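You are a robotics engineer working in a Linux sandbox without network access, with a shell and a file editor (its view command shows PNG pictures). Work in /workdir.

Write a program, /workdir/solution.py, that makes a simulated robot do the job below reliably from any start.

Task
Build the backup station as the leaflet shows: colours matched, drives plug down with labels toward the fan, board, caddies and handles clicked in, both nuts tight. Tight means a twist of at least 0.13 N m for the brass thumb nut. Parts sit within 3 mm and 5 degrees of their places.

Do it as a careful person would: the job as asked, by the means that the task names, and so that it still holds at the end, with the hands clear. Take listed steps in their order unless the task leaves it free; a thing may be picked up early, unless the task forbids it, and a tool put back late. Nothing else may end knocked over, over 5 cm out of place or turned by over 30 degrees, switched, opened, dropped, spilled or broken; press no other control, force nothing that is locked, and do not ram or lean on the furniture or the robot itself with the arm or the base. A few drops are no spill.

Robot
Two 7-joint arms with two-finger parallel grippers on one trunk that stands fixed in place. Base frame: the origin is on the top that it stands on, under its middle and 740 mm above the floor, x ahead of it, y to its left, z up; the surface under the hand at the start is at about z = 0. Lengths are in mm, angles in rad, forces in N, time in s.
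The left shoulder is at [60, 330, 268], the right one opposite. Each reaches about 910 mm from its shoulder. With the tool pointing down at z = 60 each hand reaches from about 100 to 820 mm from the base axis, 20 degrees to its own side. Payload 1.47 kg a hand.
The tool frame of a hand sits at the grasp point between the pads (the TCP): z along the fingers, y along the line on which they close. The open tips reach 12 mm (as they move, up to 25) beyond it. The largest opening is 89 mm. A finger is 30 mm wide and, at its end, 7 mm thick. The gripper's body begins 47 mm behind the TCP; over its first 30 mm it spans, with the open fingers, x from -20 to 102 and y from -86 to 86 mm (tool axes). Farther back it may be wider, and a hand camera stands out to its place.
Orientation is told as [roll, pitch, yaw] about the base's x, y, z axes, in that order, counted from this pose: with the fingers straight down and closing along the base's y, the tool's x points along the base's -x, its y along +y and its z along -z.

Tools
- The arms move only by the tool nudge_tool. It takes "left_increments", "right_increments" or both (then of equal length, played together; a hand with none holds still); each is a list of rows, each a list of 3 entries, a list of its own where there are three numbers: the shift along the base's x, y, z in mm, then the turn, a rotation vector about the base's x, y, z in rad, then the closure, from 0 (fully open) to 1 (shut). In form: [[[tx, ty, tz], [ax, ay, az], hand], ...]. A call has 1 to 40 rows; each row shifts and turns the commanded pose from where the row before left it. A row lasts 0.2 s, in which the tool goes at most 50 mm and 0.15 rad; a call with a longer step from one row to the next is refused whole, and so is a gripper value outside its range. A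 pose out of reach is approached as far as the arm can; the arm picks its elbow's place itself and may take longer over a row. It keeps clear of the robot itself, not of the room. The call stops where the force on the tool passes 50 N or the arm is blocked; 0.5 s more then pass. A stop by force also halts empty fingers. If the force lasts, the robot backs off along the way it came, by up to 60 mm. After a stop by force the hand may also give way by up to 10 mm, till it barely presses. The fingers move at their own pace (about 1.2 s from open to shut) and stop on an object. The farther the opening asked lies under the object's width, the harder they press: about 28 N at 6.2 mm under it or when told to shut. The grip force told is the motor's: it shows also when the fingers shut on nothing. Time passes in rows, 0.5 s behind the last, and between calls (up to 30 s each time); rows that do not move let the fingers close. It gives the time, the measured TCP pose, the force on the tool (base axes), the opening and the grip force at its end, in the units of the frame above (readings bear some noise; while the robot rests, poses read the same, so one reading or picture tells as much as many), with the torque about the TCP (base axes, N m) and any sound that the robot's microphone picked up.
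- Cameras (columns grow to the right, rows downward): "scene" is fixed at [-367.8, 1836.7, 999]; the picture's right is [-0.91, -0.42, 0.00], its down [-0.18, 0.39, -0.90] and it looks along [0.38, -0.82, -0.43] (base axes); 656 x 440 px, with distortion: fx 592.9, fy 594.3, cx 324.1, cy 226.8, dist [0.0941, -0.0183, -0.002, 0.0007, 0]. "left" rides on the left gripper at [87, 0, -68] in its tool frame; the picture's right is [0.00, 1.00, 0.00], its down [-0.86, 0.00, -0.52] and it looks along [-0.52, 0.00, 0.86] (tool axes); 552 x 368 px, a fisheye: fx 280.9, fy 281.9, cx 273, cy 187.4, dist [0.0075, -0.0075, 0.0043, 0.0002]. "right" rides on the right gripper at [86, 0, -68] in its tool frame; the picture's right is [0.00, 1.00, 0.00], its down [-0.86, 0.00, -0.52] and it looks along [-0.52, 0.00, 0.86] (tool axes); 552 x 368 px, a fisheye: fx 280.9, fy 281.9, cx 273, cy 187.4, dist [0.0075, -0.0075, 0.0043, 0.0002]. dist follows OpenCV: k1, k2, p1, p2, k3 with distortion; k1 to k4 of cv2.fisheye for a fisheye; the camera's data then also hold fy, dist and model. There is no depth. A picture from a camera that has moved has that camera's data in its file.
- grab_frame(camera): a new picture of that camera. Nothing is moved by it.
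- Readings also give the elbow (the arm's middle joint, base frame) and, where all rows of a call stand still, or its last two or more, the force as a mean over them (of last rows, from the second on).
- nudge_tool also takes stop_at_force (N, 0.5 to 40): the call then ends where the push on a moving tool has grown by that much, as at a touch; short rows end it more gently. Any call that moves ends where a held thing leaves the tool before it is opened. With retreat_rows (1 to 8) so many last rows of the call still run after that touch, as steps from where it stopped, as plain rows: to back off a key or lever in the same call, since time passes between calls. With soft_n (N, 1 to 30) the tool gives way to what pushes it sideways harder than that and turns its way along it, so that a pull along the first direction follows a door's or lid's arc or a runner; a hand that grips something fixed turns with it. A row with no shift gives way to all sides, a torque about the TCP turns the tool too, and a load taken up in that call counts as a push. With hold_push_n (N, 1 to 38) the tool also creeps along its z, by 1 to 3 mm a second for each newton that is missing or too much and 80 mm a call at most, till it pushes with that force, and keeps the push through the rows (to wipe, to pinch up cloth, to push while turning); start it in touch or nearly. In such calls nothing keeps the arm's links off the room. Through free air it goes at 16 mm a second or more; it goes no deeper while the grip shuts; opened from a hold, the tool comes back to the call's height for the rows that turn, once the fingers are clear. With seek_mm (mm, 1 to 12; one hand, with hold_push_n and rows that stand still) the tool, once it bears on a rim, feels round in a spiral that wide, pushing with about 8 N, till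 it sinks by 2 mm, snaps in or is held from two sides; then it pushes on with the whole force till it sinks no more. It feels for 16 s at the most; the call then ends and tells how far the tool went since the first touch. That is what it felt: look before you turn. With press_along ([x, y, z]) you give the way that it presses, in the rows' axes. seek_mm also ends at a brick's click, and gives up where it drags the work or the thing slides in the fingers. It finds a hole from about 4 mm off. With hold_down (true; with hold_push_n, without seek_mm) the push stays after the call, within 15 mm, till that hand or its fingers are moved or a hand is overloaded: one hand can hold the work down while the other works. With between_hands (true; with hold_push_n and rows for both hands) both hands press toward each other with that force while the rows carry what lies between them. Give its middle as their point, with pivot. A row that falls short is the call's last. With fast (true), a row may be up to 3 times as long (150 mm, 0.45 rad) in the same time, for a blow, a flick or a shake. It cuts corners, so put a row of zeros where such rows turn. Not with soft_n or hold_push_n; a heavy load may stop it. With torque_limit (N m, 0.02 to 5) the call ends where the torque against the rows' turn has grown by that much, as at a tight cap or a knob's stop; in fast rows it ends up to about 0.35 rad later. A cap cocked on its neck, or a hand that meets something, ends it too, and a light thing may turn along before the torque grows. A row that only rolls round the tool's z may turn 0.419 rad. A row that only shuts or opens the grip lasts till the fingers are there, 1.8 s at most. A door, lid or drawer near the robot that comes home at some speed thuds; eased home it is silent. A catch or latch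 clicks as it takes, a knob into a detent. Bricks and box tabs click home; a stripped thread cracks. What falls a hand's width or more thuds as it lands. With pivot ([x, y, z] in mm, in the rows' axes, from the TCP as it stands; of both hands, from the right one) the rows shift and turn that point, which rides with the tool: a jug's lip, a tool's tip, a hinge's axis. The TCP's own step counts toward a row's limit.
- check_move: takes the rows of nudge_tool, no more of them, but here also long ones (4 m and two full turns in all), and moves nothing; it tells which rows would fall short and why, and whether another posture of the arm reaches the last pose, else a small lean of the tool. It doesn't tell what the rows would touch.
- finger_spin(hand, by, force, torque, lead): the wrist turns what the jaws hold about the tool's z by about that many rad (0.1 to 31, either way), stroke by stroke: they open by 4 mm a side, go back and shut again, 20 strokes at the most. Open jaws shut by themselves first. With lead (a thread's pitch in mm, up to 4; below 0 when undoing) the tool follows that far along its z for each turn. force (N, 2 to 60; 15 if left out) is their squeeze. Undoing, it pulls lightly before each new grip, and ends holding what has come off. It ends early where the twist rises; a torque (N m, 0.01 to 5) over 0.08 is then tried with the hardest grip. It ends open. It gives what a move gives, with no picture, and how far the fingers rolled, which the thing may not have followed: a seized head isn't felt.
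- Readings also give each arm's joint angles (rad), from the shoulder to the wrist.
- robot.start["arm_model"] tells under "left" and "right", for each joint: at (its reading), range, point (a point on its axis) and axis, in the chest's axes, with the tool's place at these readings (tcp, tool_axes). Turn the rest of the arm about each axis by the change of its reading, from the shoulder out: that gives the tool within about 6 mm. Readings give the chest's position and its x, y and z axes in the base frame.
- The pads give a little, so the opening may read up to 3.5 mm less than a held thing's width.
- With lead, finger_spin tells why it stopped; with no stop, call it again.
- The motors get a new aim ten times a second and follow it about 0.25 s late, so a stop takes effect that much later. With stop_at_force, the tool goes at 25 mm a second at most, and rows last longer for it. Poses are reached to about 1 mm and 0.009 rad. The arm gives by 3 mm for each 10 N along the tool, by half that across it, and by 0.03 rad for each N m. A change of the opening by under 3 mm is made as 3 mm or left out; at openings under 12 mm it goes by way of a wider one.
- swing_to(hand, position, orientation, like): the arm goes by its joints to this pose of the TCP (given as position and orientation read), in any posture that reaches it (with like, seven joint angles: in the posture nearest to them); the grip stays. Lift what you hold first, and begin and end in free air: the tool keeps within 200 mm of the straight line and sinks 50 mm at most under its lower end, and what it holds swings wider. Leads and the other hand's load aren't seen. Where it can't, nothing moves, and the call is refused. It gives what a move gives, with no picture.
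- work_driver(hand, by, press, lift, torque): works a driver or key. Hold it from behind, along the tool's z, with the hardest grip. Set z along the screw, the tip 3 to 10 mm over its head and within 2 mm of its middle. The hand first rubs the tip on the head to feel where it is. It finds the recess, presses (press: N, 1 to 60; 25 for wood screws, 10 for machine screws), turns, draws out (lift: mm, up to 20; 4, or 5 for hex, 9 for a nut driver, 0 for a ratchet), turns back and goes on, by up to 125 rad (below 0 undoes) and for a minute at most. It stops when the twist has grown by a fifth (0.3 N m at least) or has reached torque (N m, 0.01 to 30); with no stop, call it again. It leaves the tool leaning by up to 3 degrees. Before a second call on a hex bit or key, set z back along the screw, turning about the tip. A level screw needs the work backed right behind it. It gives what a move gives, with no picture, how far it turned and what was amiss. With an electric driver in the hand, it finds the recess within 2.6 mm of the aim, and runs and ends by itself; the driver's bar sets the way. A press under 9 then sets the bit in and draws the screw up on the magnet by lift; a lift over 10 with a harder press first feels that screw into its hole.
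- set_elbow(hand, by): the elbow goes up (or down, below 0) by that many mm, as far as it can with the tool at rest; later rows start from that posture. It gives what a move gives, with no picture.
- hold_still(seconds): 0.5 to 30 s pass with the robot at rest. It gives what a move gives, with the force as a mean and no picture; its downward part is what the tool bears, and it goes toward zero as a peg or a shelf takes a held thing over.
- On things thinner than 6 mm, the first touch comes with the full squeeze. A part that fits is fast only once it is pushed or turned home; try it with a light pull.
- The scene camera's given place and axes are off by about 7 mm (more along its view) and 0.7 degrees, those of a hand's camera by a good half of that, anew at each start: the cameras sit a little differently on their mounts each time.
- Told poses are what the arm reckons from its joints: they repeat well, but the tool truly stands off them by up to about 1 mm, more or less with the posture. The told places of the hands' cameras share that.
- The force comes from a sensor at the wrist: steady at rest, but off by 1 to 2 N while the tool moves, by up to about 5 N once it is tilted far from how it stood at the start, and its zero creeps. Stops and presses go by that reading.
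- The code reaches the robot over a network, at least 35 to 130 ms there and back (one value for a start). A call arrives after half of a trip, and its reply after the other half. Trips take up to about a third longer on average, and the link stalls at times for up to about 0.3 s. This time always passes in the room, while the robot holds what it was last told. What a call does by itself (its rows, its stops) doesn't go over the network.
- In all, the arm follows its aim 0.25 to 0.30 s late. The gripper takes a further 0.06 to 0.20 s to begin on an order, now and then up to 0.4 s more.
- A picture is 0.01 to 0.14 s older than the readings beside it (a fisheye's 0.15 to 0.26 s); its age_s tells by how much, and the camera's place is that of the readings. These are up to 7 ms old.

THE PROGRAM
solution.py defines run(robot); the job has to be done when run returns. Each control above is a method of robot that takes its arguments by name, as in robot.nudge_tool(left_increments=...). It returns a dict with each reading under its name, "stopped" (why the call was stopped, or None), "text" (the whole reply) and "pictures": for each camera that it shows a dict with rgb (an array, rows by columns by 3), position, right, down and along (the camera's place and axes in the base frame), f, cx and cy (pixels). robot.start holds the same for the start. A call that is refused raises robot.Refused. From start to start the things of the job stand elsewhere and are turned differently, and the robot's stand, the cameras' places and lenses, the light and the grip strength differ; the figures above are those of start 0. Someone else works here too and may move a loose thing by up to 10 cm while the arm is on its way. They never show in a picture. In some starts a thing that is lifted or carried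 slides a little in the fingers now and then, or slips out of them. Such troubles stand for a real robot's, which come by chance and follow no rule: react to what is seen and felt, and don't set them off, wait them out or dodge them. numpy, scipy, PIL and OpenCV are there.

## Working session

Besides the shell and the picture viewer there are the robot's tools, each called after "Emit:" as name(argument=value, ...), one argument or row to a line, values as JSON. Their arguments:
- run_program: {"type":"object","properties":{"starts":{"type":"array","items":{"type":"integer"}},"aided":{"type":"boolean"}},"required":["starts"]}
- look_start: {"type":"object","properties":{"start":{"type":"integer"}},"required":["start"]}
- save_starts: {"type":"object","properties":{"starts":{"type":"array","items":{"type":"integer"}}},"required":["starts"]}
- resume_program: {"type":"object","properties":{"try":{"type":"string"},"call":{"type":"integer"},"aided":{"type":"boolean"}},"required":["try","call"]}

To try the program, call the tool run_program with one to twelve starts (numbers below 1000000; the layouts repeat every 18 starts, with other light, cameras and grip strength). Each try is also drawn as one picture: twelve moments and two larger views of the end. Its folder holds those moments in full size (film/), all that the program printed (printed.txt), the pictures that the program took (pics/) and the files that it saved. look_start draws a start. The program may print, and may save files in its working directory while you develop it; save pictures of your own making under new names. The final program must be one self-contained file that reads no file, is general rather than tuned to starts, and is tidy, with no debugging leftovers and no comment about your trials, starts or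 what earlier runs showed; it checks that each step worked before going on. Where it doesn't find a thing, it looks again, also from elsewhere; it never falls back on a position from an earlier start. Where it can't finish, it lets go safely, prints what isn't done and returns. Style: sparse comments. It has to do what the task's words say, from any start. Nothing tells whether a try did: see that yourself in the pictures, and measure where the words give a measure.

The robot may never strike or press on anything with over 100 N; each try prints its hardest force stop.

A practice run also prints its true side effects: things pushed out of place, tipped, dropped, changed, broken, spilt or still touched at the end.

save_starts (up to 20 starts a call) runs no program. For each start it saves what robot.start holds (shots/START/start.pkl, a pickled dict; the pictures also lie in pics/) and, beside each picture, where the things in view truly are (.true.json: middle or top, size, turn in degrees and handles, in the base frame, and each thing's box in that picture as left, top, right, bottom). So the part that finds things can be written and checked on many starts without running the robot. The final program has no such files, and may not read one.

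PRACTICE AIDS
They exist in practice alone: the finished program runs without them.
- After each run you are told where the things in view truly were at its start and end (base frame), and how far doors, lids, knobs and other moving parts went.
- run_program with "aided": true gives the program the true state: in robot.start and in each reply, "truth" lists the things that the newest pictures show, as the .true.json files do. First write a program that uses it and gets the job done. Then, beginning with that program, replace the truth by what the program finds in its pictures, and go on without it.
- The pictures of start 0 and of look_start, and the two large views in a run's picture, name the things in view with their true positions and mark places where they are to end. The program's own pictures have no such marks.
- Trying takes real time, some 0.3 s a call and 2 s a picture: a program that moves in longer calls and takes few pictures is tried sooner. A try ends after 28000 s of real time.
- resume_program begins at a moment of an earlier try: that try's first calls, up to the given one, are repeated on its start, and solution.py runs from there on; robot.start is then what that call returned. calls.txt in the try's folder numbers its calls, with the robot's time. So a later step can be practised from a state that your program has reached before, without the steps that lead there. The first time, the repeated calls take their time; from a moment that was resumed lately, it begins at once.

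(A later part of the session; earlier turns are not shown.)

View /tmp/a.png

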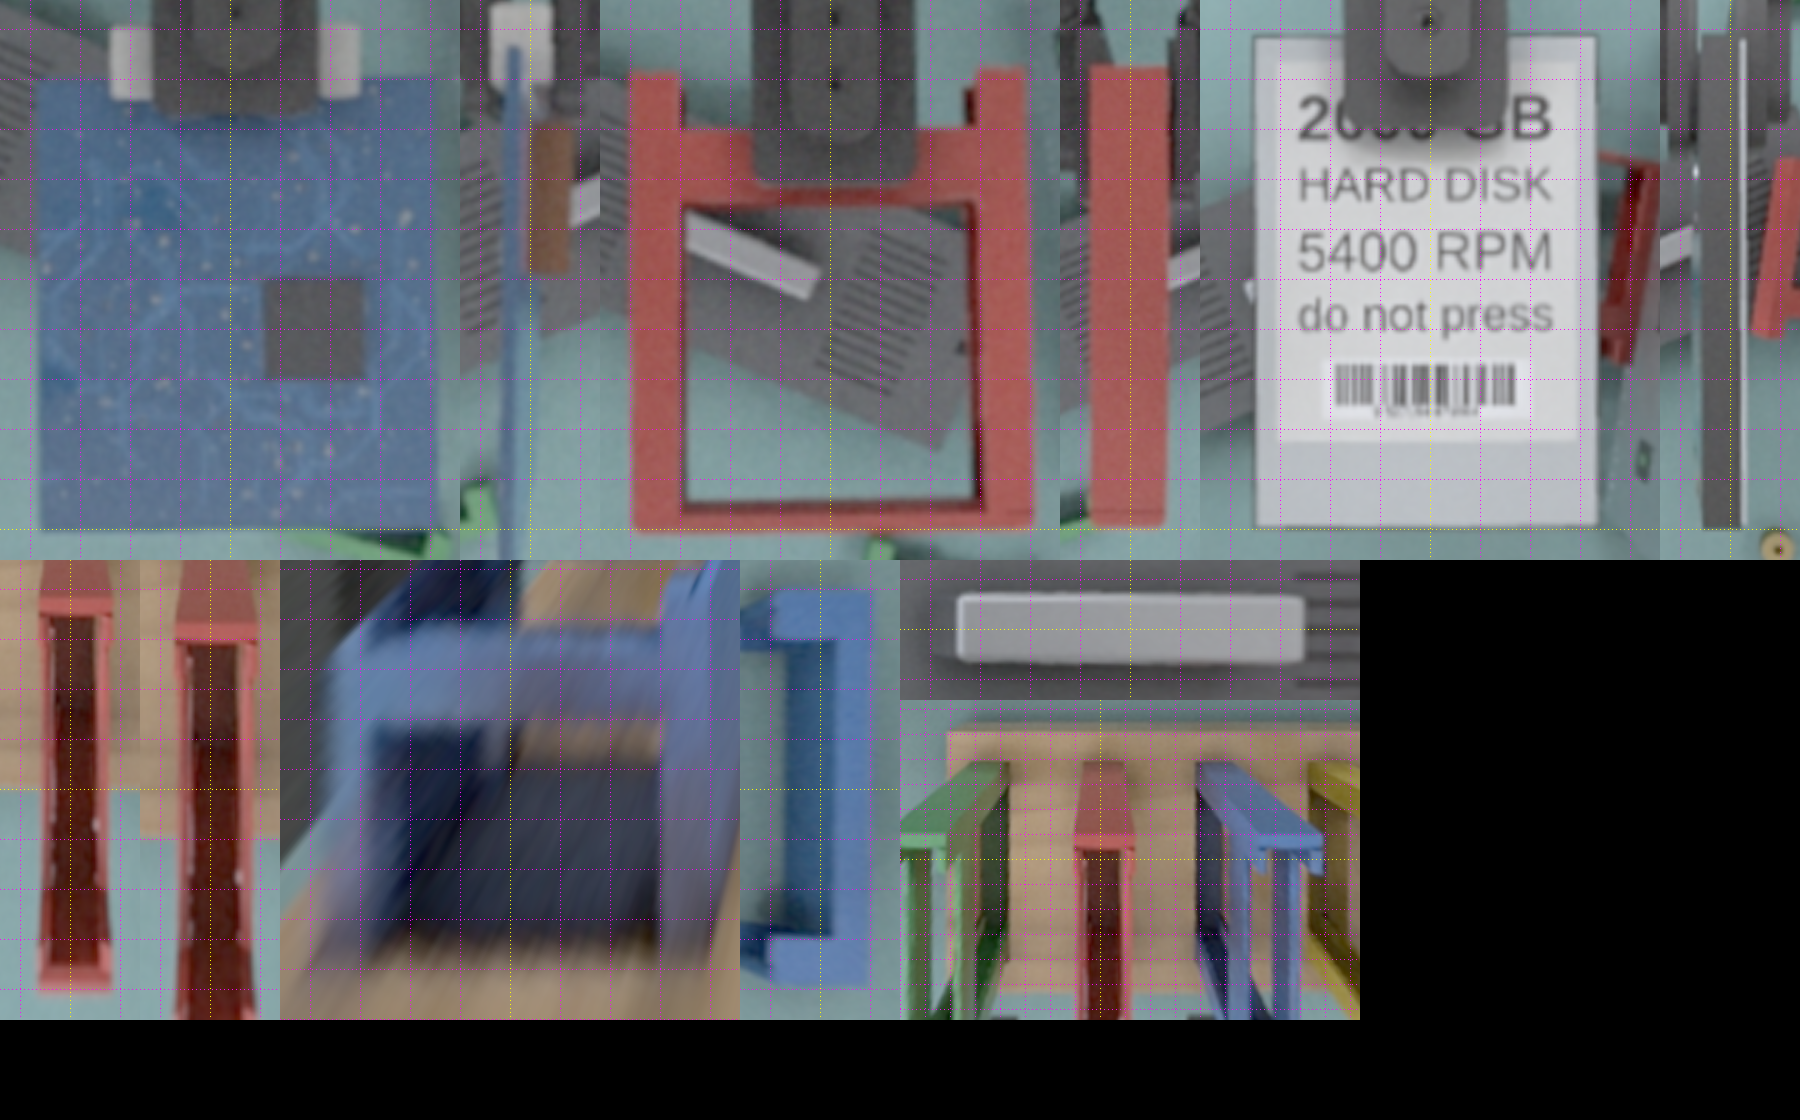

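```bash
cd /workdir; ls dev dev/src; wc -l dev/src/*.py
```

```text
dev:
__pycache__
data.py
ed.py
f1.py
f2.py
f3.py
fake.py
h1.py
h2.py
h3.py
hook_show.py
hook_survey.py
lib.py
mfit.py
mk
py
sol.py
src
sum.sh
top.py

dev/src:
a_geo.py
b_arm.py
c_view.py
d_parts.py
e_find.py
f_rig.py
   78 dev/src/a_geo.py
  125 dev/src/b_arm.py
  249 dev/src/c_view.py
   28 dev/src/d_parts.py
   66 dev/src/e_find.py
  168 dev/src/f_rig.py
  714 total
```

```bash
cd /workdir/dev; cat src/a_geo.py src/b_arm.py
```

```text
"""Builds the backup station: board, filter, fan, caddies, drives, handles, lid and nuts."""
import copy
import itertools

import cv2
import numpy as np
from scipy.spatial.transform import Rotation

HANDS = ("left", "right")
PI = np.pi


# ---------------------------------------------------------------- geometry

def shift(x=0.0, y=0.0, z=0.0):
    pose = np.eye(4)
    pose[:3, 3] = x, y, z
    return pose


def turn(x=0.0, y=0.0, z=0.0):
    pose = np.eye(4)
    pose[:3, :3] = cv2.Rodrigues(np.array([x, y, z], float))[0]
    return pose


def twist(step):
    return shift(*step[:3]) @ turn(*step[3:6])


def inv(pose):
    return np.linalg.inv(pose)


def rotvec(pose):
    return Rotation.from_matrix(pose[..., :3, :3]).as_rotvec()


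def offset(pose):
    return np.r_[pose[:3, 3], rotvec(pose)]


def heading(pose):
    return np.arctan2(pose[1, 0], pose[0, 0])


def apply(pose, points):
    return np.asarray(points, float) @ np.swapaxes(pose[..., :3, :3], -1, -2) + pose[..., None, :3, 3]


def blend(a, b, t):
    pose = turn(*(t * rotvec(b @ inv(a)))) @ a
    pose[:3, 3] = (1 - t) * a[:3, 3] + t * b[:3, 3]
    return pose


def norm(v):
    return np.linalg.norm(v, axis=-1)


def unit(v):
    return v / np.maximum(norm(v), 1e-9)[..., None]


def apart(a, b):
    return norm(a[:3, 3] - b[:3, 3]), norm(rotvec(b @ inv(a)))


def lattice(*axes):
    return np.array(list(itertools.product(*axes)), float)


def span(half, step):
    count = int(half / step)
    return np.arange(-count, count + 1) * step


TOOL_DOWN = turn(y=PI)
# ---------------------------------------------------------------- arms

UPPER_ARM = np.array([52.5, 0, 293.0])
FOREARM = np.array([77.5, 0, -342.5])
WRIST = np.array([76.0, 0, -247.0])
FLANGE = np.diag([1.0, -1, -1])
# joints passed, centre in that joint's frame, radius
LINK_BALLS = np.array([
    (0, 0, 0, -240, 62), (0, 0, 0, -160, 52), (0, 0, 0, -80, 52), (0, 0, 0, 0, 55),
    (2, 0, 75, 0, 60), (2, 0, 75, 90, 58), (2, 0, 0, 110, 55), (3, 0, 0, 190, 52), (3, 15, 0, 245, 52),
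    (4, 0, 0, 0, 54), (4, 0, -80, 0, 54), (4, 33, -82, -58, 46), (4, 70, -70, -110, 50), (4, 78, 0, -120, 48),
    (5, 0, 0, 160, 44), (5, 0, 0, 100, 44), (5, 0, 50, 60, 42), (5, 0, 58, 0, 46),
    (6, 0, -5, 0, 46), (6, 40, 0, 0, 44), (6, 76, 0, -5, 50), (6, 76, 0, -65, 44)], float)


def other_hand(hand):
    return HANDS[hand == "left"]


def tip_reach(opening):
    """How far the finger tips stand out beyond the TCP."""
    return np.sqrt(55.0 ** 2 - (opening / 2 - 9) ** 2) - 30


def hand_balls(opening):
    half, tip = opening / 2, tip_reach(opening)
    side = [(x, half + 3.5, tip - 4, 4) for x in (-11.5, -4, 4, 11.5)]
    side += [(x, half + 6.5, tip - back, 7) for x in (-8, 8) for back in (15, 28)]
    side += [(x, half + 9, tip - 44, 9) for x in (-8, 8)]
    side += [(0, half + 25, tip - 60, 9), (0, 46 + 0.37 * opening, -40 - 0.32 * opening, 9),
             (0, 33, -64, 23), (0, 25, -95, 30), (0, 10, -135, 38)]
    middle = [(0, 0, -64, 23), (0, 0, -172, 48), (-38, 0, -92, 23), (-38, 0, -110, 23),
              (93, 0, -80, 22), (60, 0, -105, 11)]
    return np.vstack([side, np.multiply(side, (1, -1, 1, 1)), middle])


def spin(axis, angles):
    i, j = (axis + 1) % 3, (axis + 2) % 3
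    out = np.zeros(np.shape(angles) + (3, 3))
    out[..., axis, axis] = 1
    out[..., i, i] = out[..., j, j] = np.cos(angles)
    out[..., j, i] = np.sin(angles)
    out[..., i, j] = -out[..., j, i]
    return out


class Arm:
    """Kinematics for batches of postures; the left arm is the mirror image of the right one."""

    def __init__(self, start, hand):
        model = start["arm_model"][hand]
        self.shoulder = np.add(model["point"][0], start["chest position"])
        self.limits = np.array(model["range"])
        self.mirror = np.array([1, np.sign(model["axis"][0][2]), 1])

    def chain(self, q):
        axes, origins = [np.tile(np.eye(3), (len(q), 1, 1))], [np.zeros((len(q), 3))]
        angles = (q - (0, 0, 0, PI, 0, 0, 0)) * (1, 1, 1, 1, -1, 1, -1)
        for joint in range(7):
            link = {3: UPPER_ARM, 4: FOREARM, 6: WRIST}.get(joint, np.zeros(3))
            origins.append(origins[-1] + axes[-1] @ link)
            axes.append(axes[-1] @ spin(2 - joint % 2, angles[:, joint]))
        return np.stack(axes, 1), np.stack(origins, 1)

    def local(self, pose):
        return ((pose[:3, 3] - self.shoulder) * self.mirror,
                (pose[:3, :3] * np.outer(self.mirror, self.mirror)) @ FLANGE)

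    def balls(self, q, tool_balls):
        axes, origins = self.chain(q)
        links = np.r_[LINK_BALLS[:, 0], np.full(len(tool_balls), 7)].astype(int)
        local = np.vstack([LINK_BALLS[:, 1:4], tool_balls[:, :3] * self.mirror @ FLANGE])
        centres = origins[:, links] + np.einsum("nkij,kj->nki", axes[:, links], local)
        return centres * self.mirror + self.shoulder, np.r_[LINK_BALLS[:, 4], tool_balls[:, 3]]

    def tool(self, q):
        axes, origins = self.chain(q[None])
        pose = shift(*(origins[0, 7] * self.mirror + self.shoulder))
        pose[:3, :3] = (axes[0, 7] @ FLANGE) * np.outer(self.mirror, self.mirror)
        return pose

    def slack(self, q):
        return np.minimum(q - self.limits[:, 0], self.limits[:, 1] - q).min(-1)

    def solve(self, pose, lean, roll):
        """Joint angles for an elbow lean and a last joint angle, and how badly these two agree."""
        place, flange = self.local(pose)
        last = flange @ spin(2, roll)
        wrist = place - last @ WRIST
        cosine = (norm(wrist) ** 2 - norm(UPPER_ARM) ** 2 - norm(FOREARM) ** 2) / (2 * norm(UPPER_ARM) * norm(FOREARM))
        straight = np.arctan2(UPPER_ARM[0], UPPER_ARM[2]) - np.arctan2(FOREARM[0], FOREARM[2])
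        bend = straight + np.arccos(np.clip(cosine, -1, 1))
        line = UPPER_ARM + spin(1, bend) @ FOREARM
        upper = (spin(2, np.arctan2(wrist[..., 1], wrist[..., 0]))
                 @ spin(1, np.arctan2(norm(wrist[..., :2]), wrist[..., 2]))
                 @ spin(2, lean) @ spin(1, -np.arctan2(line[..., 0], line[..., 2])))
        rest = np.swapaxes(upper @ spin(1, bend), -1, -2) @ last
        q = np.stack([np.arctan2(upper[..., 1, 2], upper[..., 0, 2]), np.arccos(np.clip(upper[..., 2, 2], -1, 1)),
                      np.arctan2(upper[..., 2, 1], -upper[..., 2, 0]), bend + PI,
                      np.arctan2(rest[..., 0, 1], rest[..., 1, 1]), np.arctan2(-rest[..., 2, 0], rest[..., 2, 2]),
                      roll], -1)
        return q, np.where(abs(cosine) < 0.985, rest[..., 2, 1], np.nan)

    def postures(self, pose):
        """All postures for a tool pose, with the elbow's lean of each."""
        lean, roll = np.meshgrid(span(1.2, 0.1), np.linspace(*self.limits[6], 62), indexing="ij")
        miss = self.solve(pose, lean, roll)[1]
        i, j = np.nonzero(miss[:, :-1] * miss[:, 1:] < 0)
        roots = roll[i, j] + (roll[0, 1] - roll[0, 0]) * miss[i, j] / (miss[i, j] - miss[i, j + 1])
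        q = self.solve(pose, lean[i, j], roots)[0]
        twin = q * (1, -1, 1, 1, 1, 1, 1)
        twin[:, [0, 2]] = twin[:, [0, 2]] % (2 * PI) - PI
        return np.vstack([q, twin]), np.tile(lean[i, j], 2)

    def follow(self, q, pose):
        """The postures that a short straight move to the pose leads to."""
        place, flange = self.local(pose)
        for _ in range(3):
            axes, origins = self.chain(q)
            hinge = np.stack([axes[:, k + 1, :, 2 - k % 2] * (-1 if k in (4, 6) else 1) for k in range(7)], 1)
            slope = np.concatenate([np.cross(hinge, origins[:, 7:] - origins[:, 1:]) / 300, hinge], 2)
            error = np.c_[(place - origins[:, 7]) / 300, rotvec(flange @ np.swapaxes(axes[:, 7], 1, 2))]
            gram = np.swapaxes(slope, 1, 2) @ slope + 1e-3 * np.eye(6)
            q = q + (slope @ np.linalg.solve(gram, error[..., None]))[..., 0]
        return q
```

```bash
cd /workdir/dev; cat src/c_view.py src/d_parts.py
```

```text
# ---------------------------------------------------------------- pictures

TABLE_RGB = np.array([0.31, 0.44, 0.45], np.float32)
# hue, saturation and value ranges once a picture is balanced on the table's colour
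TINTS = {
    "table": ((166, 200), (0.2, 0.62), (0.14, 0.75)),
    "red": ((342, 371), (0.42, 1), (0.1, 9)),
    "yellow": ((43, 72), (0.42, 1), (0.14, 9)),
    "green": ((95, 152), (0.3, 1), (0.1, 9)),
    "blue": ((205, 240), (0.36, 1), (0.1, 9)),
    "wood": ((16, 42), (0.25, 0.85), (0.2, 9)),
    "brass": ((25, 70), (0.3, 1), (0.12, 9)),
    "white": ((0, 360), (0, 0.2), (0.5, 9)),
    "dark": ((0, 360), (0, 0.25), (0, 0.36)),
}


def reading_pose(reply, hand):
    roll, pitch, yaw = reply[hand + "_orientation"]
    return shift(*reply[hand + "_position"]) @ turn(z=yaw) @ turn(y=pitch) @ turn(x=roll) @ TOOL_DOWN


def picture_pose(picture):
    pose = shift(*picture["position"])
    u, _, v = np.linalg.svd(np.array([picture["right"], picture["down"], picture["along"]], float).T)
    pose[:3, :3] = u @ v
    return pose


def lookup(image, pixels, how=cv2.INTER_LINEAR):
    flat = pixels.reshape(-1, 2).astype(np.float32)
    padded = np.pad(flat, ((0, 1024 - len(flat) % 1024), (0, 0))).reshape(-1, 1024, 2)
    values = cv2.remap(image, padded, None, how).reshape((-1,) + image.shape[2:])
    return values[:len(flat)].reshape(pixels.shape[:-1] + image.shape[2:])


class View:
    """A hand camera's picture, its pose, and the pixels that the fingers leave free."""

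    def __init__(self, picture, tool, mount, opening):
        self.tool, self.pose, self.opening = tool, tool @ mount, opening
        self.eye = self.pose[:3, 3]
        self.focal = np.array([picture["f"], picture["fy"]])
        self.centre = np.array([picture["cx"], picture["cy"]])
        self.dist = picture["dist"]
        rgb = cv2.GaussianBlur(np.asarray(picture["rgb"], np.float32) / 255, (0, 0), 0.6)
        self.free = self.free_pixels(rgb.shape[:2])
        hue, sat, val = cv2.split(cv2.cvtColor(rgb, cv2.COLOR_RGB2HSV))
        table = (abs(hue - 170) < 28) & (sat > 0.16) & (sat < 0.5) & (val > 0.15) & (self.free > 0)
        if table.sum() > 300:
            table &= val >= np.percentile(val[table], 40)
            rgb *= TABLE_RGB / np.median(rgb[table], 0)
        self.rgb, self.hsv = rgb, cv2.cvtColor(rgb, cv2.COLOR_RGB2HSV)
        self.masks = {}

    def free_pixels(self, size):
        free = np.zeros(size, np.float32)
        cv2.circle(free[2:-2, 2:-2], (int(self.centre[0]), int(self.centre[1])), int(1.03 * self.focal[0]), 1, -1)
        half, tip = self.opening / 2, tip_reach(self.opening)
        for side in (-1, 1):
            knuckle = [(3, -40), (15, -40), (36, -57), (36, -75), (-half / 2, -75)]
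            for width, outline in ((17, lattice((-1, 8), (1, -40))), (10, lattice((0, 14), (-8, -45))), (17, knuckle)):
                corners = [(x, side * (half + y), tip + z) for x in (-width, width) for y, z in outline]
                cv2.fillConvexPoly(free, cv2.convexHull(self.project(apply(self.tool, corners)).astype(np.int32)), 0)
        free[int(self.project(apply(self.tool, [(20, 0, -42)]))[0, 1]):] = 0
        return free

    def project(self, points):
        local = (points - self.eye) @ self.pose[:3, :3]
        radius = np.hypot(local[..., 0], local[..., 1]) + 1e-9
        angle = np.arctan2(radius, local[..., 2])
        bent = angle * np.polyval([*self.dist[3::-1], 1], np.minimum(angle, 1.3) ** 2)
        return local[..., :2] * (bent / radius)[..., None] * self.focal + self.centre

    def mask(self, tint):
        if tint not in self.masks:
            (h0, h1), (s0, s1), (v0, v1) = TINTS[tint]
            hue, sat, val = cv2.split(self.hsv)
            hit = ((hue - h0) % 360 <= h1 - h0) & (sat >= s0) & (sat <= s1) & (val >= v0) & (val <= v1)
            self.masks[tint] = hit * self.free
        return self.masks[tint]


def tint_share(views, tint, points):
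    """For each point, how many views show the tint there and how many see the place at all."""
    hits = seen = 0
    for view in views:
        pixels = view.project(points)
        hits = hits + lookup(view.mask(tint), pixels)
        seen = seen + lookup(view.free, pixels)
    return hits, seen


class Plan:
    """A level grid of points."""

    def __init__(self, centre, half, step):
        self.step = step
        self.xy = np.stack(np.meshgrid(span(half[0], step), span(half[1], step), indexing="ij"), -1) + centre[:2]

    def at(self, z):
        return np.dstack([self.xy, np.full(self.xy.shape[:2], float(z))])

    def morph(self, mask, kind, size):
        kernel = cv2.getStructuringElement(cv2.MORPH_ELLIPSE, (int(size / self.step) | 1,) * 2)
        return cv2.morphologyEx(mask.astype(np.uint8), kind, kernel) > 0

    def blobs(self, mask, least_area):
        count, labels, stats, _ = cv2.connectedComponentsWithStats(mask.astype(np.uint8))
        order = sorted(range(1, count), key=lambda k: -stats[k, 4])
        return [self.xy[labels == k] for k in order if stats[k, 4] * self.step ** 2 >= least_area]


def outline(points):
    """The smallest rectangle round the points: its pose, with y along the long side, width and length."""
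    (x, y), (width, length), angle = cv2.minAreaRect(points.astype(np.float32))
    if width > length:
        width, length, angle = length, width, angle + 90
    return shift(x, y) @ turn(z=np.radians(angle)), width, length


# ---------------------------------------------------------------- edge models

def ring(u0, u1, v0, v1, z):
    corners = [(u0, v0, z), (u1, v0, z), (u1, v1, z), (u0, v1, z)]
    return list(zip(corners, corners[1:] + corners[:1]))


def box_lines(u0, u1, v0, v1, z0, z1):
    posts = [((u, v, z0), (u, v, z1)) for u in (u0, u1) for v in (v0, v1)]
    return ring(u0, u1, v0, v1, z0) + ring(u0, u1, v0, v1, z1) + posts


class Shape:
    """A rigid thing as boxes and as points along its edges."""

    def __init__(self, boxes, lines=None, marks=(), step=2.5):
        self.boxes = np.sort(np.array(boxes, float).reshape(-1, 3, 2))
        points, tangents = self.sample([line for box in boxes for line in box_lines(*box)] if lines is None else lines, step)
        if lines is None:
            probes = points[:, None] + 0.1 * lattice(*[(-1, 1)] * 3)
            filled = ((probes[..., None, :] > self.boxes[..., 0]) & (probes[..., None, :] < self.boxes[..., 1])).all(-1)
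            convex = filled.any(-1).sum(-1) <= 2
            points, tangents = points[convex], tangents[convex]
        if marks:
            points, tangents = map(np.vstack, zip((points, tangents), self.sample(marks, step / 3)))
        self.points, self.tangents = points, tangents

    @staticmethod
    def sample(lines, step):
        points, tangents = [], []
        for a, b in np.array(lines, float):
            count = max(1, int(norm(b - a) / step))
            points.append(a + np.outer((np.arange(count) + 0.5) / count, b - a))
            tangents.append(np.tile(unit(b - a), (count, 1)))
        return np.vstack(points), np.vstack(tangents)

    def hides(self, pose, eye, points, grow=-0.25):
        eye = apply(inv(pose), [eye])[0]
        rays = (apply(inv(pose), points) - eye)[:, None] + 1e-7
        near, far = (self.boxes[..., 0] - grow - eye) / rays, (self.boxes[..., 1] + grow - eye) / rays
        enter, leave = np.minimum(near, far).max(2), np.maximum(near, far).min(2)
        return ((enter < leave) & (enter < 1) & (leave > 0)).any(1)

    def visible(self, view, pose, blockers=()):
        """The edge points that the view should show, their pixels, and the edges' normals there."""
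        points = apply(pose, self.points)
        pixels = view.project(points)
        along = view.project(apply(pose, self.points + 0.5 * self.tangents)) - pixels
        shown = (lookup(view.free, pixels) > 0.99) & (norm(along) > 0.12) & ~self.hides(pose, view.eye, points)
        for shape, place in blockers:
            shown &= ~shape.hides(place, view.eye, points, 1.0)
        return self.points[shown], pixels[shown], unit(along[shown])[:, ::-1] * (1, -1)


def find_edges(view, pixels, normals, reach):
    """The likeliest edge along each normal: how far off it lies and how clear it is (0 to 1)."""
    steps = span(reach + 1, 0.25)
    line = pixels[:, None] + normals[:, None] * steps[:, None]
    across = normals[:, None, ::-1] * (1, -1)
    profile = sum(lookup(view.rgb, line + k * across, cv2.INTER_CUBIC) for k in (-1, 0, 1)) / 3
    slope, steps = norm(profile[:, 4:] - profile[:, :-4]), steps[2:-2]
    clarity = np.minimum(slope / (0.035 + 0.13 * norm(profile[:, 2:-2])), 1)
    peak = (slope[:, 1:-1] >= slope[:, :-2]) & (slope[:, 1:-1] > slope[:, 2:])
    merit = peak * (clarity * np.exp(-(steps / reach) ** 2))[:, 1:-1]
    row, best = np.arange(len(pixels)), merit.argmax(1) + 1
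    a, b, c = slope[row, best - 1], slope[row, best], slope[row, best + 1]
    found = steps[best] + np.clip(0.125 * (a - c) / np.minimum(a - 2 * b + c, -1e-9), -0.2, 0.2)
    return found, np.clip(1.25 * clarity[row, best] - 0.25, 0, 1) * peak.any(1)


def adjust(scene, spread, reaches):
    """Tunes numbers till the shapes lie on the edges in their views.

    scene(numbers) lists (view, shape, pose, blockers); spread is the doubt in each number.
    Returns the numbers and the share of the edges that the pictures bear out."""
    spread = np.asarray(spread, float)
    amount, share, eye = np.zeros(len(spread)), 0.0, np.eye(len(spread))
    for reach in reaches:
        probes = [scene(spread * (amount + 0.01 * row)) for row in eye]
        slopes, errors, weights = [], [], []
        for k, (view, shape, pose, blockers) in enumerate(scene(spread * amount)):
            points, pixels, normals = shape.visible(view, pose, blockers)
            if len(points):
                moved = view.project(apply(np.array([probe[k][2] for probe in probes]), points))
                slopes.append(((moved - pixels) * normals).sum(-1).T / 0.01)
                found, clarity = find_edges(view, pixels, normals, reach)
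                errors.append(found)
                weights.append(clarity)
        if sum(map(len, errors)) < 12:
            return 0 * spread, 0.0
        slopes, errors, weights = map(np.concatenate, (slopes, errors, weights))
        step = 0 * amount
        for _ in range(6):
            trust = weights / (1 + ((errors - slopes @ step) / (0.25 * reach)) ** 2)
            step = np.linalg.solve(slopes.T * trust @ slopes + 0.7 * eye, slopes.T @ (trust * errors) - 0.7 * amount)
        amount += step
        share = np.mean(np.minimum(2 * weights, 1) * (abs(errors - slopes @ step) < 0.8))
    return spread * amount, share


def fit(views, shape, pose, spread, reaches=(4, 3, 2, 1.5, 1.5), blockers=()):
    step, share = adjust(lambda step: [(view, shape, pose @ twist(step), blockers) for view in views], spread, reaches)
    return pose @ twist(step), share


def search(views, shape, pose, steps, width, blockers=(), keep=1):
    """Of the given steps away from a pose, the poses whose edges lie on the most contrast."""
    trials = np.tile(np.eye(4), (len(steps), 1, 1))
    trials[:, :3, 3], trials[:, :3, :3] = steps[:, :3], Rotation.from_rotvec(steps[:, 3:]).as_matrix()
    trials, merit = pose @ trials, np.zeros(len(steps))
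    for view in views:
        points, _, normals = shape.visible(view, pose, blockers)
        thin = len(points) // 150 + 1
        pixels, normals = view.project(apply(trials, points[::thin])), width * normals[::thin]
        one, other = lookup(view.rgb, pixels + normals), lookup(view.rgb, pixels - normals)
        contrast = norm(one - other) / (0.08 + 0.15 * norm(one + other))
        merit += (np.tanh(contrast) * lookup(view.free, pixels)).sum(1) * thin
    best = []
    for _ in range(keep):
        best.append(merit.argmax())
        merit[norm((steps - steps[best[-1]]) * (1, 1, 1, 30, 30, 30)) < 4] = -1
    return trials[best]


def locate(views, shape, pose, steps, spread, width=2.0, blockers=(), keep=3):
    fits = [fit(views, shape, trial, spread, blockers=blockers)
            for trial in search(views, shape, pose, steps, width, blockers, keep)]
    return max(fits, key=lambda found: found[1])
# ---------------------------------------------------------------- the kit

def finger_shape(opening):
    lines = np.array([((15.5, 7, -15), (15.5, 7, -1)), ((15.5, 2.4, 0), (15.5, 6.6, 0)), ((15.5, 2.7, 0), (15.5, 6.9, 0)),
                      ((-10, -0.3, -1), (10, -0.3, -1)), ((-15, -0.3, -33), (-15, -0.3, -5)),
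                      ((8, 13.3, -31), (8, 13.3, -12)), ((8, 21, -45.5), (8, 27, -52.5))])
    lines += (0, opening / 2, tip_reach(opening) - 1.5)
    return Shape([], np.vstack([lines, lines * (1, -1, 1)]), step=1.3)


RIM = 100.0
STUD = 104.0
BAYS = {"blue": 32.0, "green": 4.0, "yellow": -24.0, "red": -52.0}


def housing_shape():
    walls = [(-112, 112, s * 41, s * 45, 0, RIM) for s in (-1, 1)] + [(s * 95.7, s * 112, -45, 45, 0, RIM) for s in (-1, 1)]
    studs = [(s * (STUD - 5), s * (STUD + 5), -5, 5, RIM, RIM + 35) for s in (-1, 1)]
    lines = ring(-112, 112, -45, 45, RIM) + [((u, -40, RIM), (u, 40, RIM)) for u in (-95.7, 95.7)]
    lines += [((u, v, 10), (u, v, RIM)) for u in (-112, 112) for v in (-45, 45)]
    marks = []
    for bay, edge, s in itertools.product(BAYS.values(), (-8.7, 8.7), (-1, 1)):
        u = bay + edge
        marks += [((u, s * 42.5, RIM), (u, s * 44.5, RIM)), ((u, s * 45, RIM - 1), (u, s * 45, RIM - 9))]
    return Shape(walls + studs, lines, marks)


HOUSING = housing_shape()
```

```bash
cd /workdir/dev; cat src/e_find.py src/f_rig.py
```

```text
# ---------------------------------------------------------------- finding things

BENCH = Plan((430, -150), (560, 1000), 3)


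def block(pose, u0, u1, v0, v1, z0, z1):
    """An obstacle: the pose of a box's middle and its half sizes."""
    return pose @ shift((u0 + u1) / 2, (v0 + v1) / 2, (z0 + z1) / 2), np.abs([u1 - u0, v1 - v0, z1 - z0]) / 2


def bare_table(views):
    hits, seen = tint_share(views, "table", BENCH.at(0))
    return BENCH.morph(hits > 0.5, cv2.MORPH_OPEN, 12), seen > 0.9


def find_walls(views):
    """The straight ends of the table top to the right and ahead, taken to be walls."""
    bare, seen = bare_table(views)
    bare = BENCH.morph(bare, cv2.MORPH_OPEN, 33)
    rim = BENCH.xy[bare & BENCH.morph(seen & ~bare, cv2.MORPH_DILATE, 9)]
    walls = {}
    for name, around in (("side wall", -PI / 2), ("front wall", 0)):
        angles = around + span(0.6, 0.005)
        depth = rim @ [np.cos(angles), np.sin(angles)]
        end = np.percentile(depth, 99.7, axis=0)
        support = np.clip(1 - abs(end - 3 - depth) / 8, 0, 1).sum(0)
        best = support.argmax()
        if support[best] * BENCH.step > 60:
            walls[name] = block(turn(z=angles[best]), end[best], end[best] + 600, -2000, 2000, -100, 2000)
    return walls


MOUNT_DOUBT = (2.5, 2.5, 6, 0.008, 0.008, 0.008)
ARM_DOUBT = (0.4, 0.4, 0.4, 0.0015, 0.0015, 0.0015)


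def finger_view(view):
    whole = copy.copy(view)
    whole.free = np.pad(np.ones_like(view.free)[3:-3, 3:-3], 3)
    return whole


def mount_from_fingers(view):
    """Where the camera sits on its hand, told from the outline of the open fingers."""
    fingers = finger_shape(view.opening)
    mount = inv(view.tool) @ view.pose
    fingers.points, fingers.tangents = apply(inv(mount), fingers.points), fingers.tangents @ mount[:3, :3]
    steps = lattice(span(9, 1), span(9, 1), span(18, 1.5), [0], [0], [0])
    return mount @ inv(locate([finger_view(view)], fingers, view.pose, steps, MOUNT_DOUBT, 3)[0]) @ view.pose


def mount_from_housing(views, housing):
    """The camera's mount and the housing's pose, from views of the housing all round."""
    fingers, wholes = finger_shape(views[0].opening), [finger_view(view) for view in views]

    def scene(numbers):
        terms, undo = [], inv(twist(numbers[:6]))
        for view, whole, error in zip(views, wholes, numbers[12:].reshape(-1, 6)):
            seeming = view.pose @ undo @ inv(view.pose) @ view.tool
            terms += [(whole, fingers, seeming, ()),
                      (view, HOUSING, seeming @ twist(error) @ inv(view.tool) @ housing @ twist(numbers[6:12]), ())]
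        return terms

    spread = np.r_[MOUNT_DOUBT, 3, 3, 0.7, 0.001, 0.001, 0.02, np.tile(ARM_DOUBT, len(views))]
    numbers, share = adjust(scene, spread, (7, 5, 4, 3, 2, 1.5, 1.5))
    return inv(views[0].tool) @ views[0].pose @ twist(numbers[:6]), housing @ twist(numbers[6:12]), share
# ---------------------------------------------------------------- moving

class Trouble(Exception):
    """A step did not go as planned."""


class Rig:
    """The two arms, their cameras, and the obstacles that they keep clear of."""

    def __init__(self, robot):
        self.robot, self.last = robot, robot.start
        self.arms = {hand: Arm(robot.start, hand) for hand in HANDS}
        self.closure = {hand: 0.0 for hand in HANDS}
        self.load = {hand: np.zeros((0, 4)) for hand in HANDS}
        self.mount = {hand: inv(self.tool(hand)) @ picture_pose(robot.start["pictures"][hand]) for hand in HANDS}
        self.obstacles = {"table": block(np.eye(4), -2000, 2000, -2000, 2000, -500, -2),
                          "mast": block(np.eye(4), -250, 45, -45, 45, 0, 1200)}

    def tool(self, hand):
        return reading_pose(self.last, hand)

    def joints(self, hand):
        return np.array(self.last[hand + "_joint angles"], float)

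    def opening(self, hand):
        return self.last[hand + "_opening"]

    def force(self, hand):
        return np.array(self.last[hand + "_contact_force"], float)

    def call(self, name, **arguments):
        try:
            self.last = getattr(self.robot, name)(**arguments)
        except self.robot.Refused as refusal:
            raise Trouble(f"{name} was refused: {refusal}") from None
        return self.last["stopped"]

    def look(self, hand):
        self.call("hold_still", seconds=0.5)
        picture = self.robot.grab_frame(camera=hand)["pictures"][hand]
        return View(picture, self.tool(hand), self.mount[hand], self.opening(hand))

    def tool_balls(self, hand, opening=None):
        return np.vstack([hand_balls(self.opening(hand) if opening is None else opening), self.load[hand]])

    def gaps(self, centres, radii, skip=()):
        """How far each ball stays from the obstacles, beyond a margin that grows with its size."""
        gap = np.full(centres.shape[:-1], 500.0)
        for name, (pose, half) in self.obstacles.items():
            if name not in skip:
                out = abs((centres - pose[:3, 3]) @ pose[:3, :3]) - half
                gap = np.minimum(gap, norm(np.maximum(out, 0)) + np.minimum(out.max(-1), 0))
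        return gap - radii - (radii / 11) ** 2

    def room(self, hand, q, opening=None, skip=(), loaded=True):
        """The least spare room of an arm in each posture."""
        tool_balls = self.tool_balls(hand, opening)
        if not loaded:
            tool_balls = tool_balls[:len(tool_balls) - len(self.load[hand])]
        centres, radii = self.arms[hand].balls(q, tool_balls)
        gap = self.gaps(centres[:, 4:], radii[4:], skip).min(1)
        own = norm(centres[:, 17:, None] - centres[:, None, :8]) - radii[17:, None] - radii[:8]
        gap = np.minimum(gap, own.min((1, 2)) - 8)
        other = other_hand(hand)
        if other not in skip:
            others, sizes = self.arms[other].balls(self.joints(other)[None], self.tool_balls(other))
            big = sizes > 8
            between = norm(centres[:, :, None] - others[:, None, big]) - radii[:, None] - sizes[big]
            gap = np.minimum(gap, between.min((1, 2)) - 12)
        return gap

    def plan(self, hand, path, opening=None, skip=()):
        """The cost and the posture from which a hand best runs along a path of poses."""
        arm, skip = self.arms[hand], (*skip, other_hand(hand))
        first, lean = arm.postures(path[0])
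        cost = 1.5 * lean ** 2 + 0.15 * first[:, 2] ** 2 + 0.1 * first[:, 4] ** 2 + 0.1 * norm(first - self.joints(hand))
        order = [k for k in np.argsort(cost) if arm.slack(first[k]) > 0.1][:24]
        first, cost = first[order], cost[order]
        stops = [path[0]]
        for a, b in zip(path, path[1:]):
            count = int(max(np.divide(apart(a, b), (35, 0.2)))) + 1
            stops += [blend(a, b, (k + 1) / count) for k in range(count)]
        q, worry = first, np.zeros(len(first))
        for pose in stops:
            if len(q):
                q = arm.follow(q, pose)
                room, slack = self.room(hand, q, opening, skip, loaded=False), arm.slack(q)
                elbows = self.gaps(*(part[..., 4:17, :] if part.ndim > 1 else part[4:17]
                                     for part in arm.balls(q, np.zeros((0, 4))))).min(1)
                worry = np.maximum(worry, np.maximum(1 - elbows / 30, 0) + 2 * np.maximum(0.35 - slack, 0)
                                   + np.maximum(1.1 - q[:, 3], 0))
                good = (room > 0) & (slack > 0.1) & (q[:, 3] > 0.55)
                q, first, cost, worry = q[good], first[good], cost[good], worry[good]
        if not len(q):
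            return np.inf, None
        return (cost + worry).min(), first[(cost + worry).argmin()]

    def passable(self, hand, a, b):
        """Whether a run by joints keeps clear; its ends may lie nearer to things than its middle."""
        room = self.room(hand, np.linspace(a, b, int(abs((b - a) * (1, 1, 1, 1, .5, .5, .3)).max() / 0.05) + 4))
        return bool(room.min() >= min(15, room[0], room[-1]) - 2 and room[len(room) // 2] > -2)

    def route(self, hand, goal):
        arm, here = self.arms[hand], self.joints(hand)
        if self.passable(hand, here, goal):
            return [goal]
        stops = []
        for q, rise in itertools.product(np.linspace(here, goal, 5), (0, 70, 160)):
            options = arm.postures(shift(z=rise) @ arm.tool(q))[0]
            options = options[(arm.slack(options) > 0.08) & (self.room(hand, options) > 18)]
            stops += list(options[np.argsort(norm(options - q))][:7:2])
        stops.sort(key=lambda q: norm(q - here) + norm(q - goal))
        early, late = [], []
        for q in stops:
            from_here, to_goal = self.passable(hand, here, q), self.passable(hand, q, goal)
            if from_here and to_goal:
                return [q, goal]
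            early += [q] * from_here
            late += [q] * to_goal
        for a, b in itertools.product(early, late):
            if self.passable(hand, a, b):
                return [a, b, goal]
        raise Trouble(f"the {hand} arm has no free way")

    def swing(self, hand, goal):
        for q in self.route(hand, goal):
            pose = self.arms[hand].tool(q)
            angles = Rotation.from_matrix((pose @ TOOL_DOWN)[:3, :3]).as_euler("xyz")
            stopped = self.call("swing_to", hand=hand, position=pose[:3, 3].tolist(), orientation=angles.tolist(),
                                like=q.tolist())
            if stopped:
                raise Trouble(stopped)

    def park(self, hand):
        shoulder = self.arms[hand].shoulder
        spots = [shift(shoulder[0] + 230, shoulder[1] * out, 360) @ turn(z=PI) @ TOOL_DOWN for out in (1.3, 1.1, 0.9)]
        for spot in spots:
            posture = self.plan(hand, [spot])[1]
            if posture is not None and self.room(hand, posture[None])[0] > 15:
                if apart(spot, self.tool(hand))[0] > 10:
                    self.swing(hand, posture)
                return

    def reach(self, hand, path, opening=None, skip=()):
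        """Brings a hand to the first pose of a path, in a posture fit for the rest of it."""
        posture, other = self.plan(hand, path, opening, skip)[1], other_hand(hand)
        if posture is None:
            raise Trouble(f"the {hand} hand cannot get there")
        way = np.linspace(self.joints(hand), posture, 8)[1:]
        if other not in skip and self.room(hand, way, skip=self.obstacles).min() < 70:
            self.park(other)
        self.swing(hand, posture)

    def nudge(self, hand, steps, **options):
        rows = [[list(map(float, step[:3])), list(map(float, step[3:])), self.closure[hand]] for step in steps]
        return self.call("nudge_tool", **{hand + "_increments": rows}, **options)

    def move(self, hand, goal, pace=20.0, **options):
        """A straight move; returns why it was stopped, if it was."""
        here = self.tool(hand)
        whole = np.r_[goal[:3, 3] - here[:3, 3], rotvec(goal @ inv(here))]
        count = min(int(max(norm(whole[:3]) / pace, norm(whole[3:]) / 0.1)) + 1, 40)
        return self.nudge(hand, [whole / count] * count, **options)

    def grip(self, hand, opening):
        self.closure[hand] = float(np.clip(1 - opening / 88.9, 0, 1))
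        self.nudge(hand, [np.zeros(6)])
        return self.opening(hand)
```

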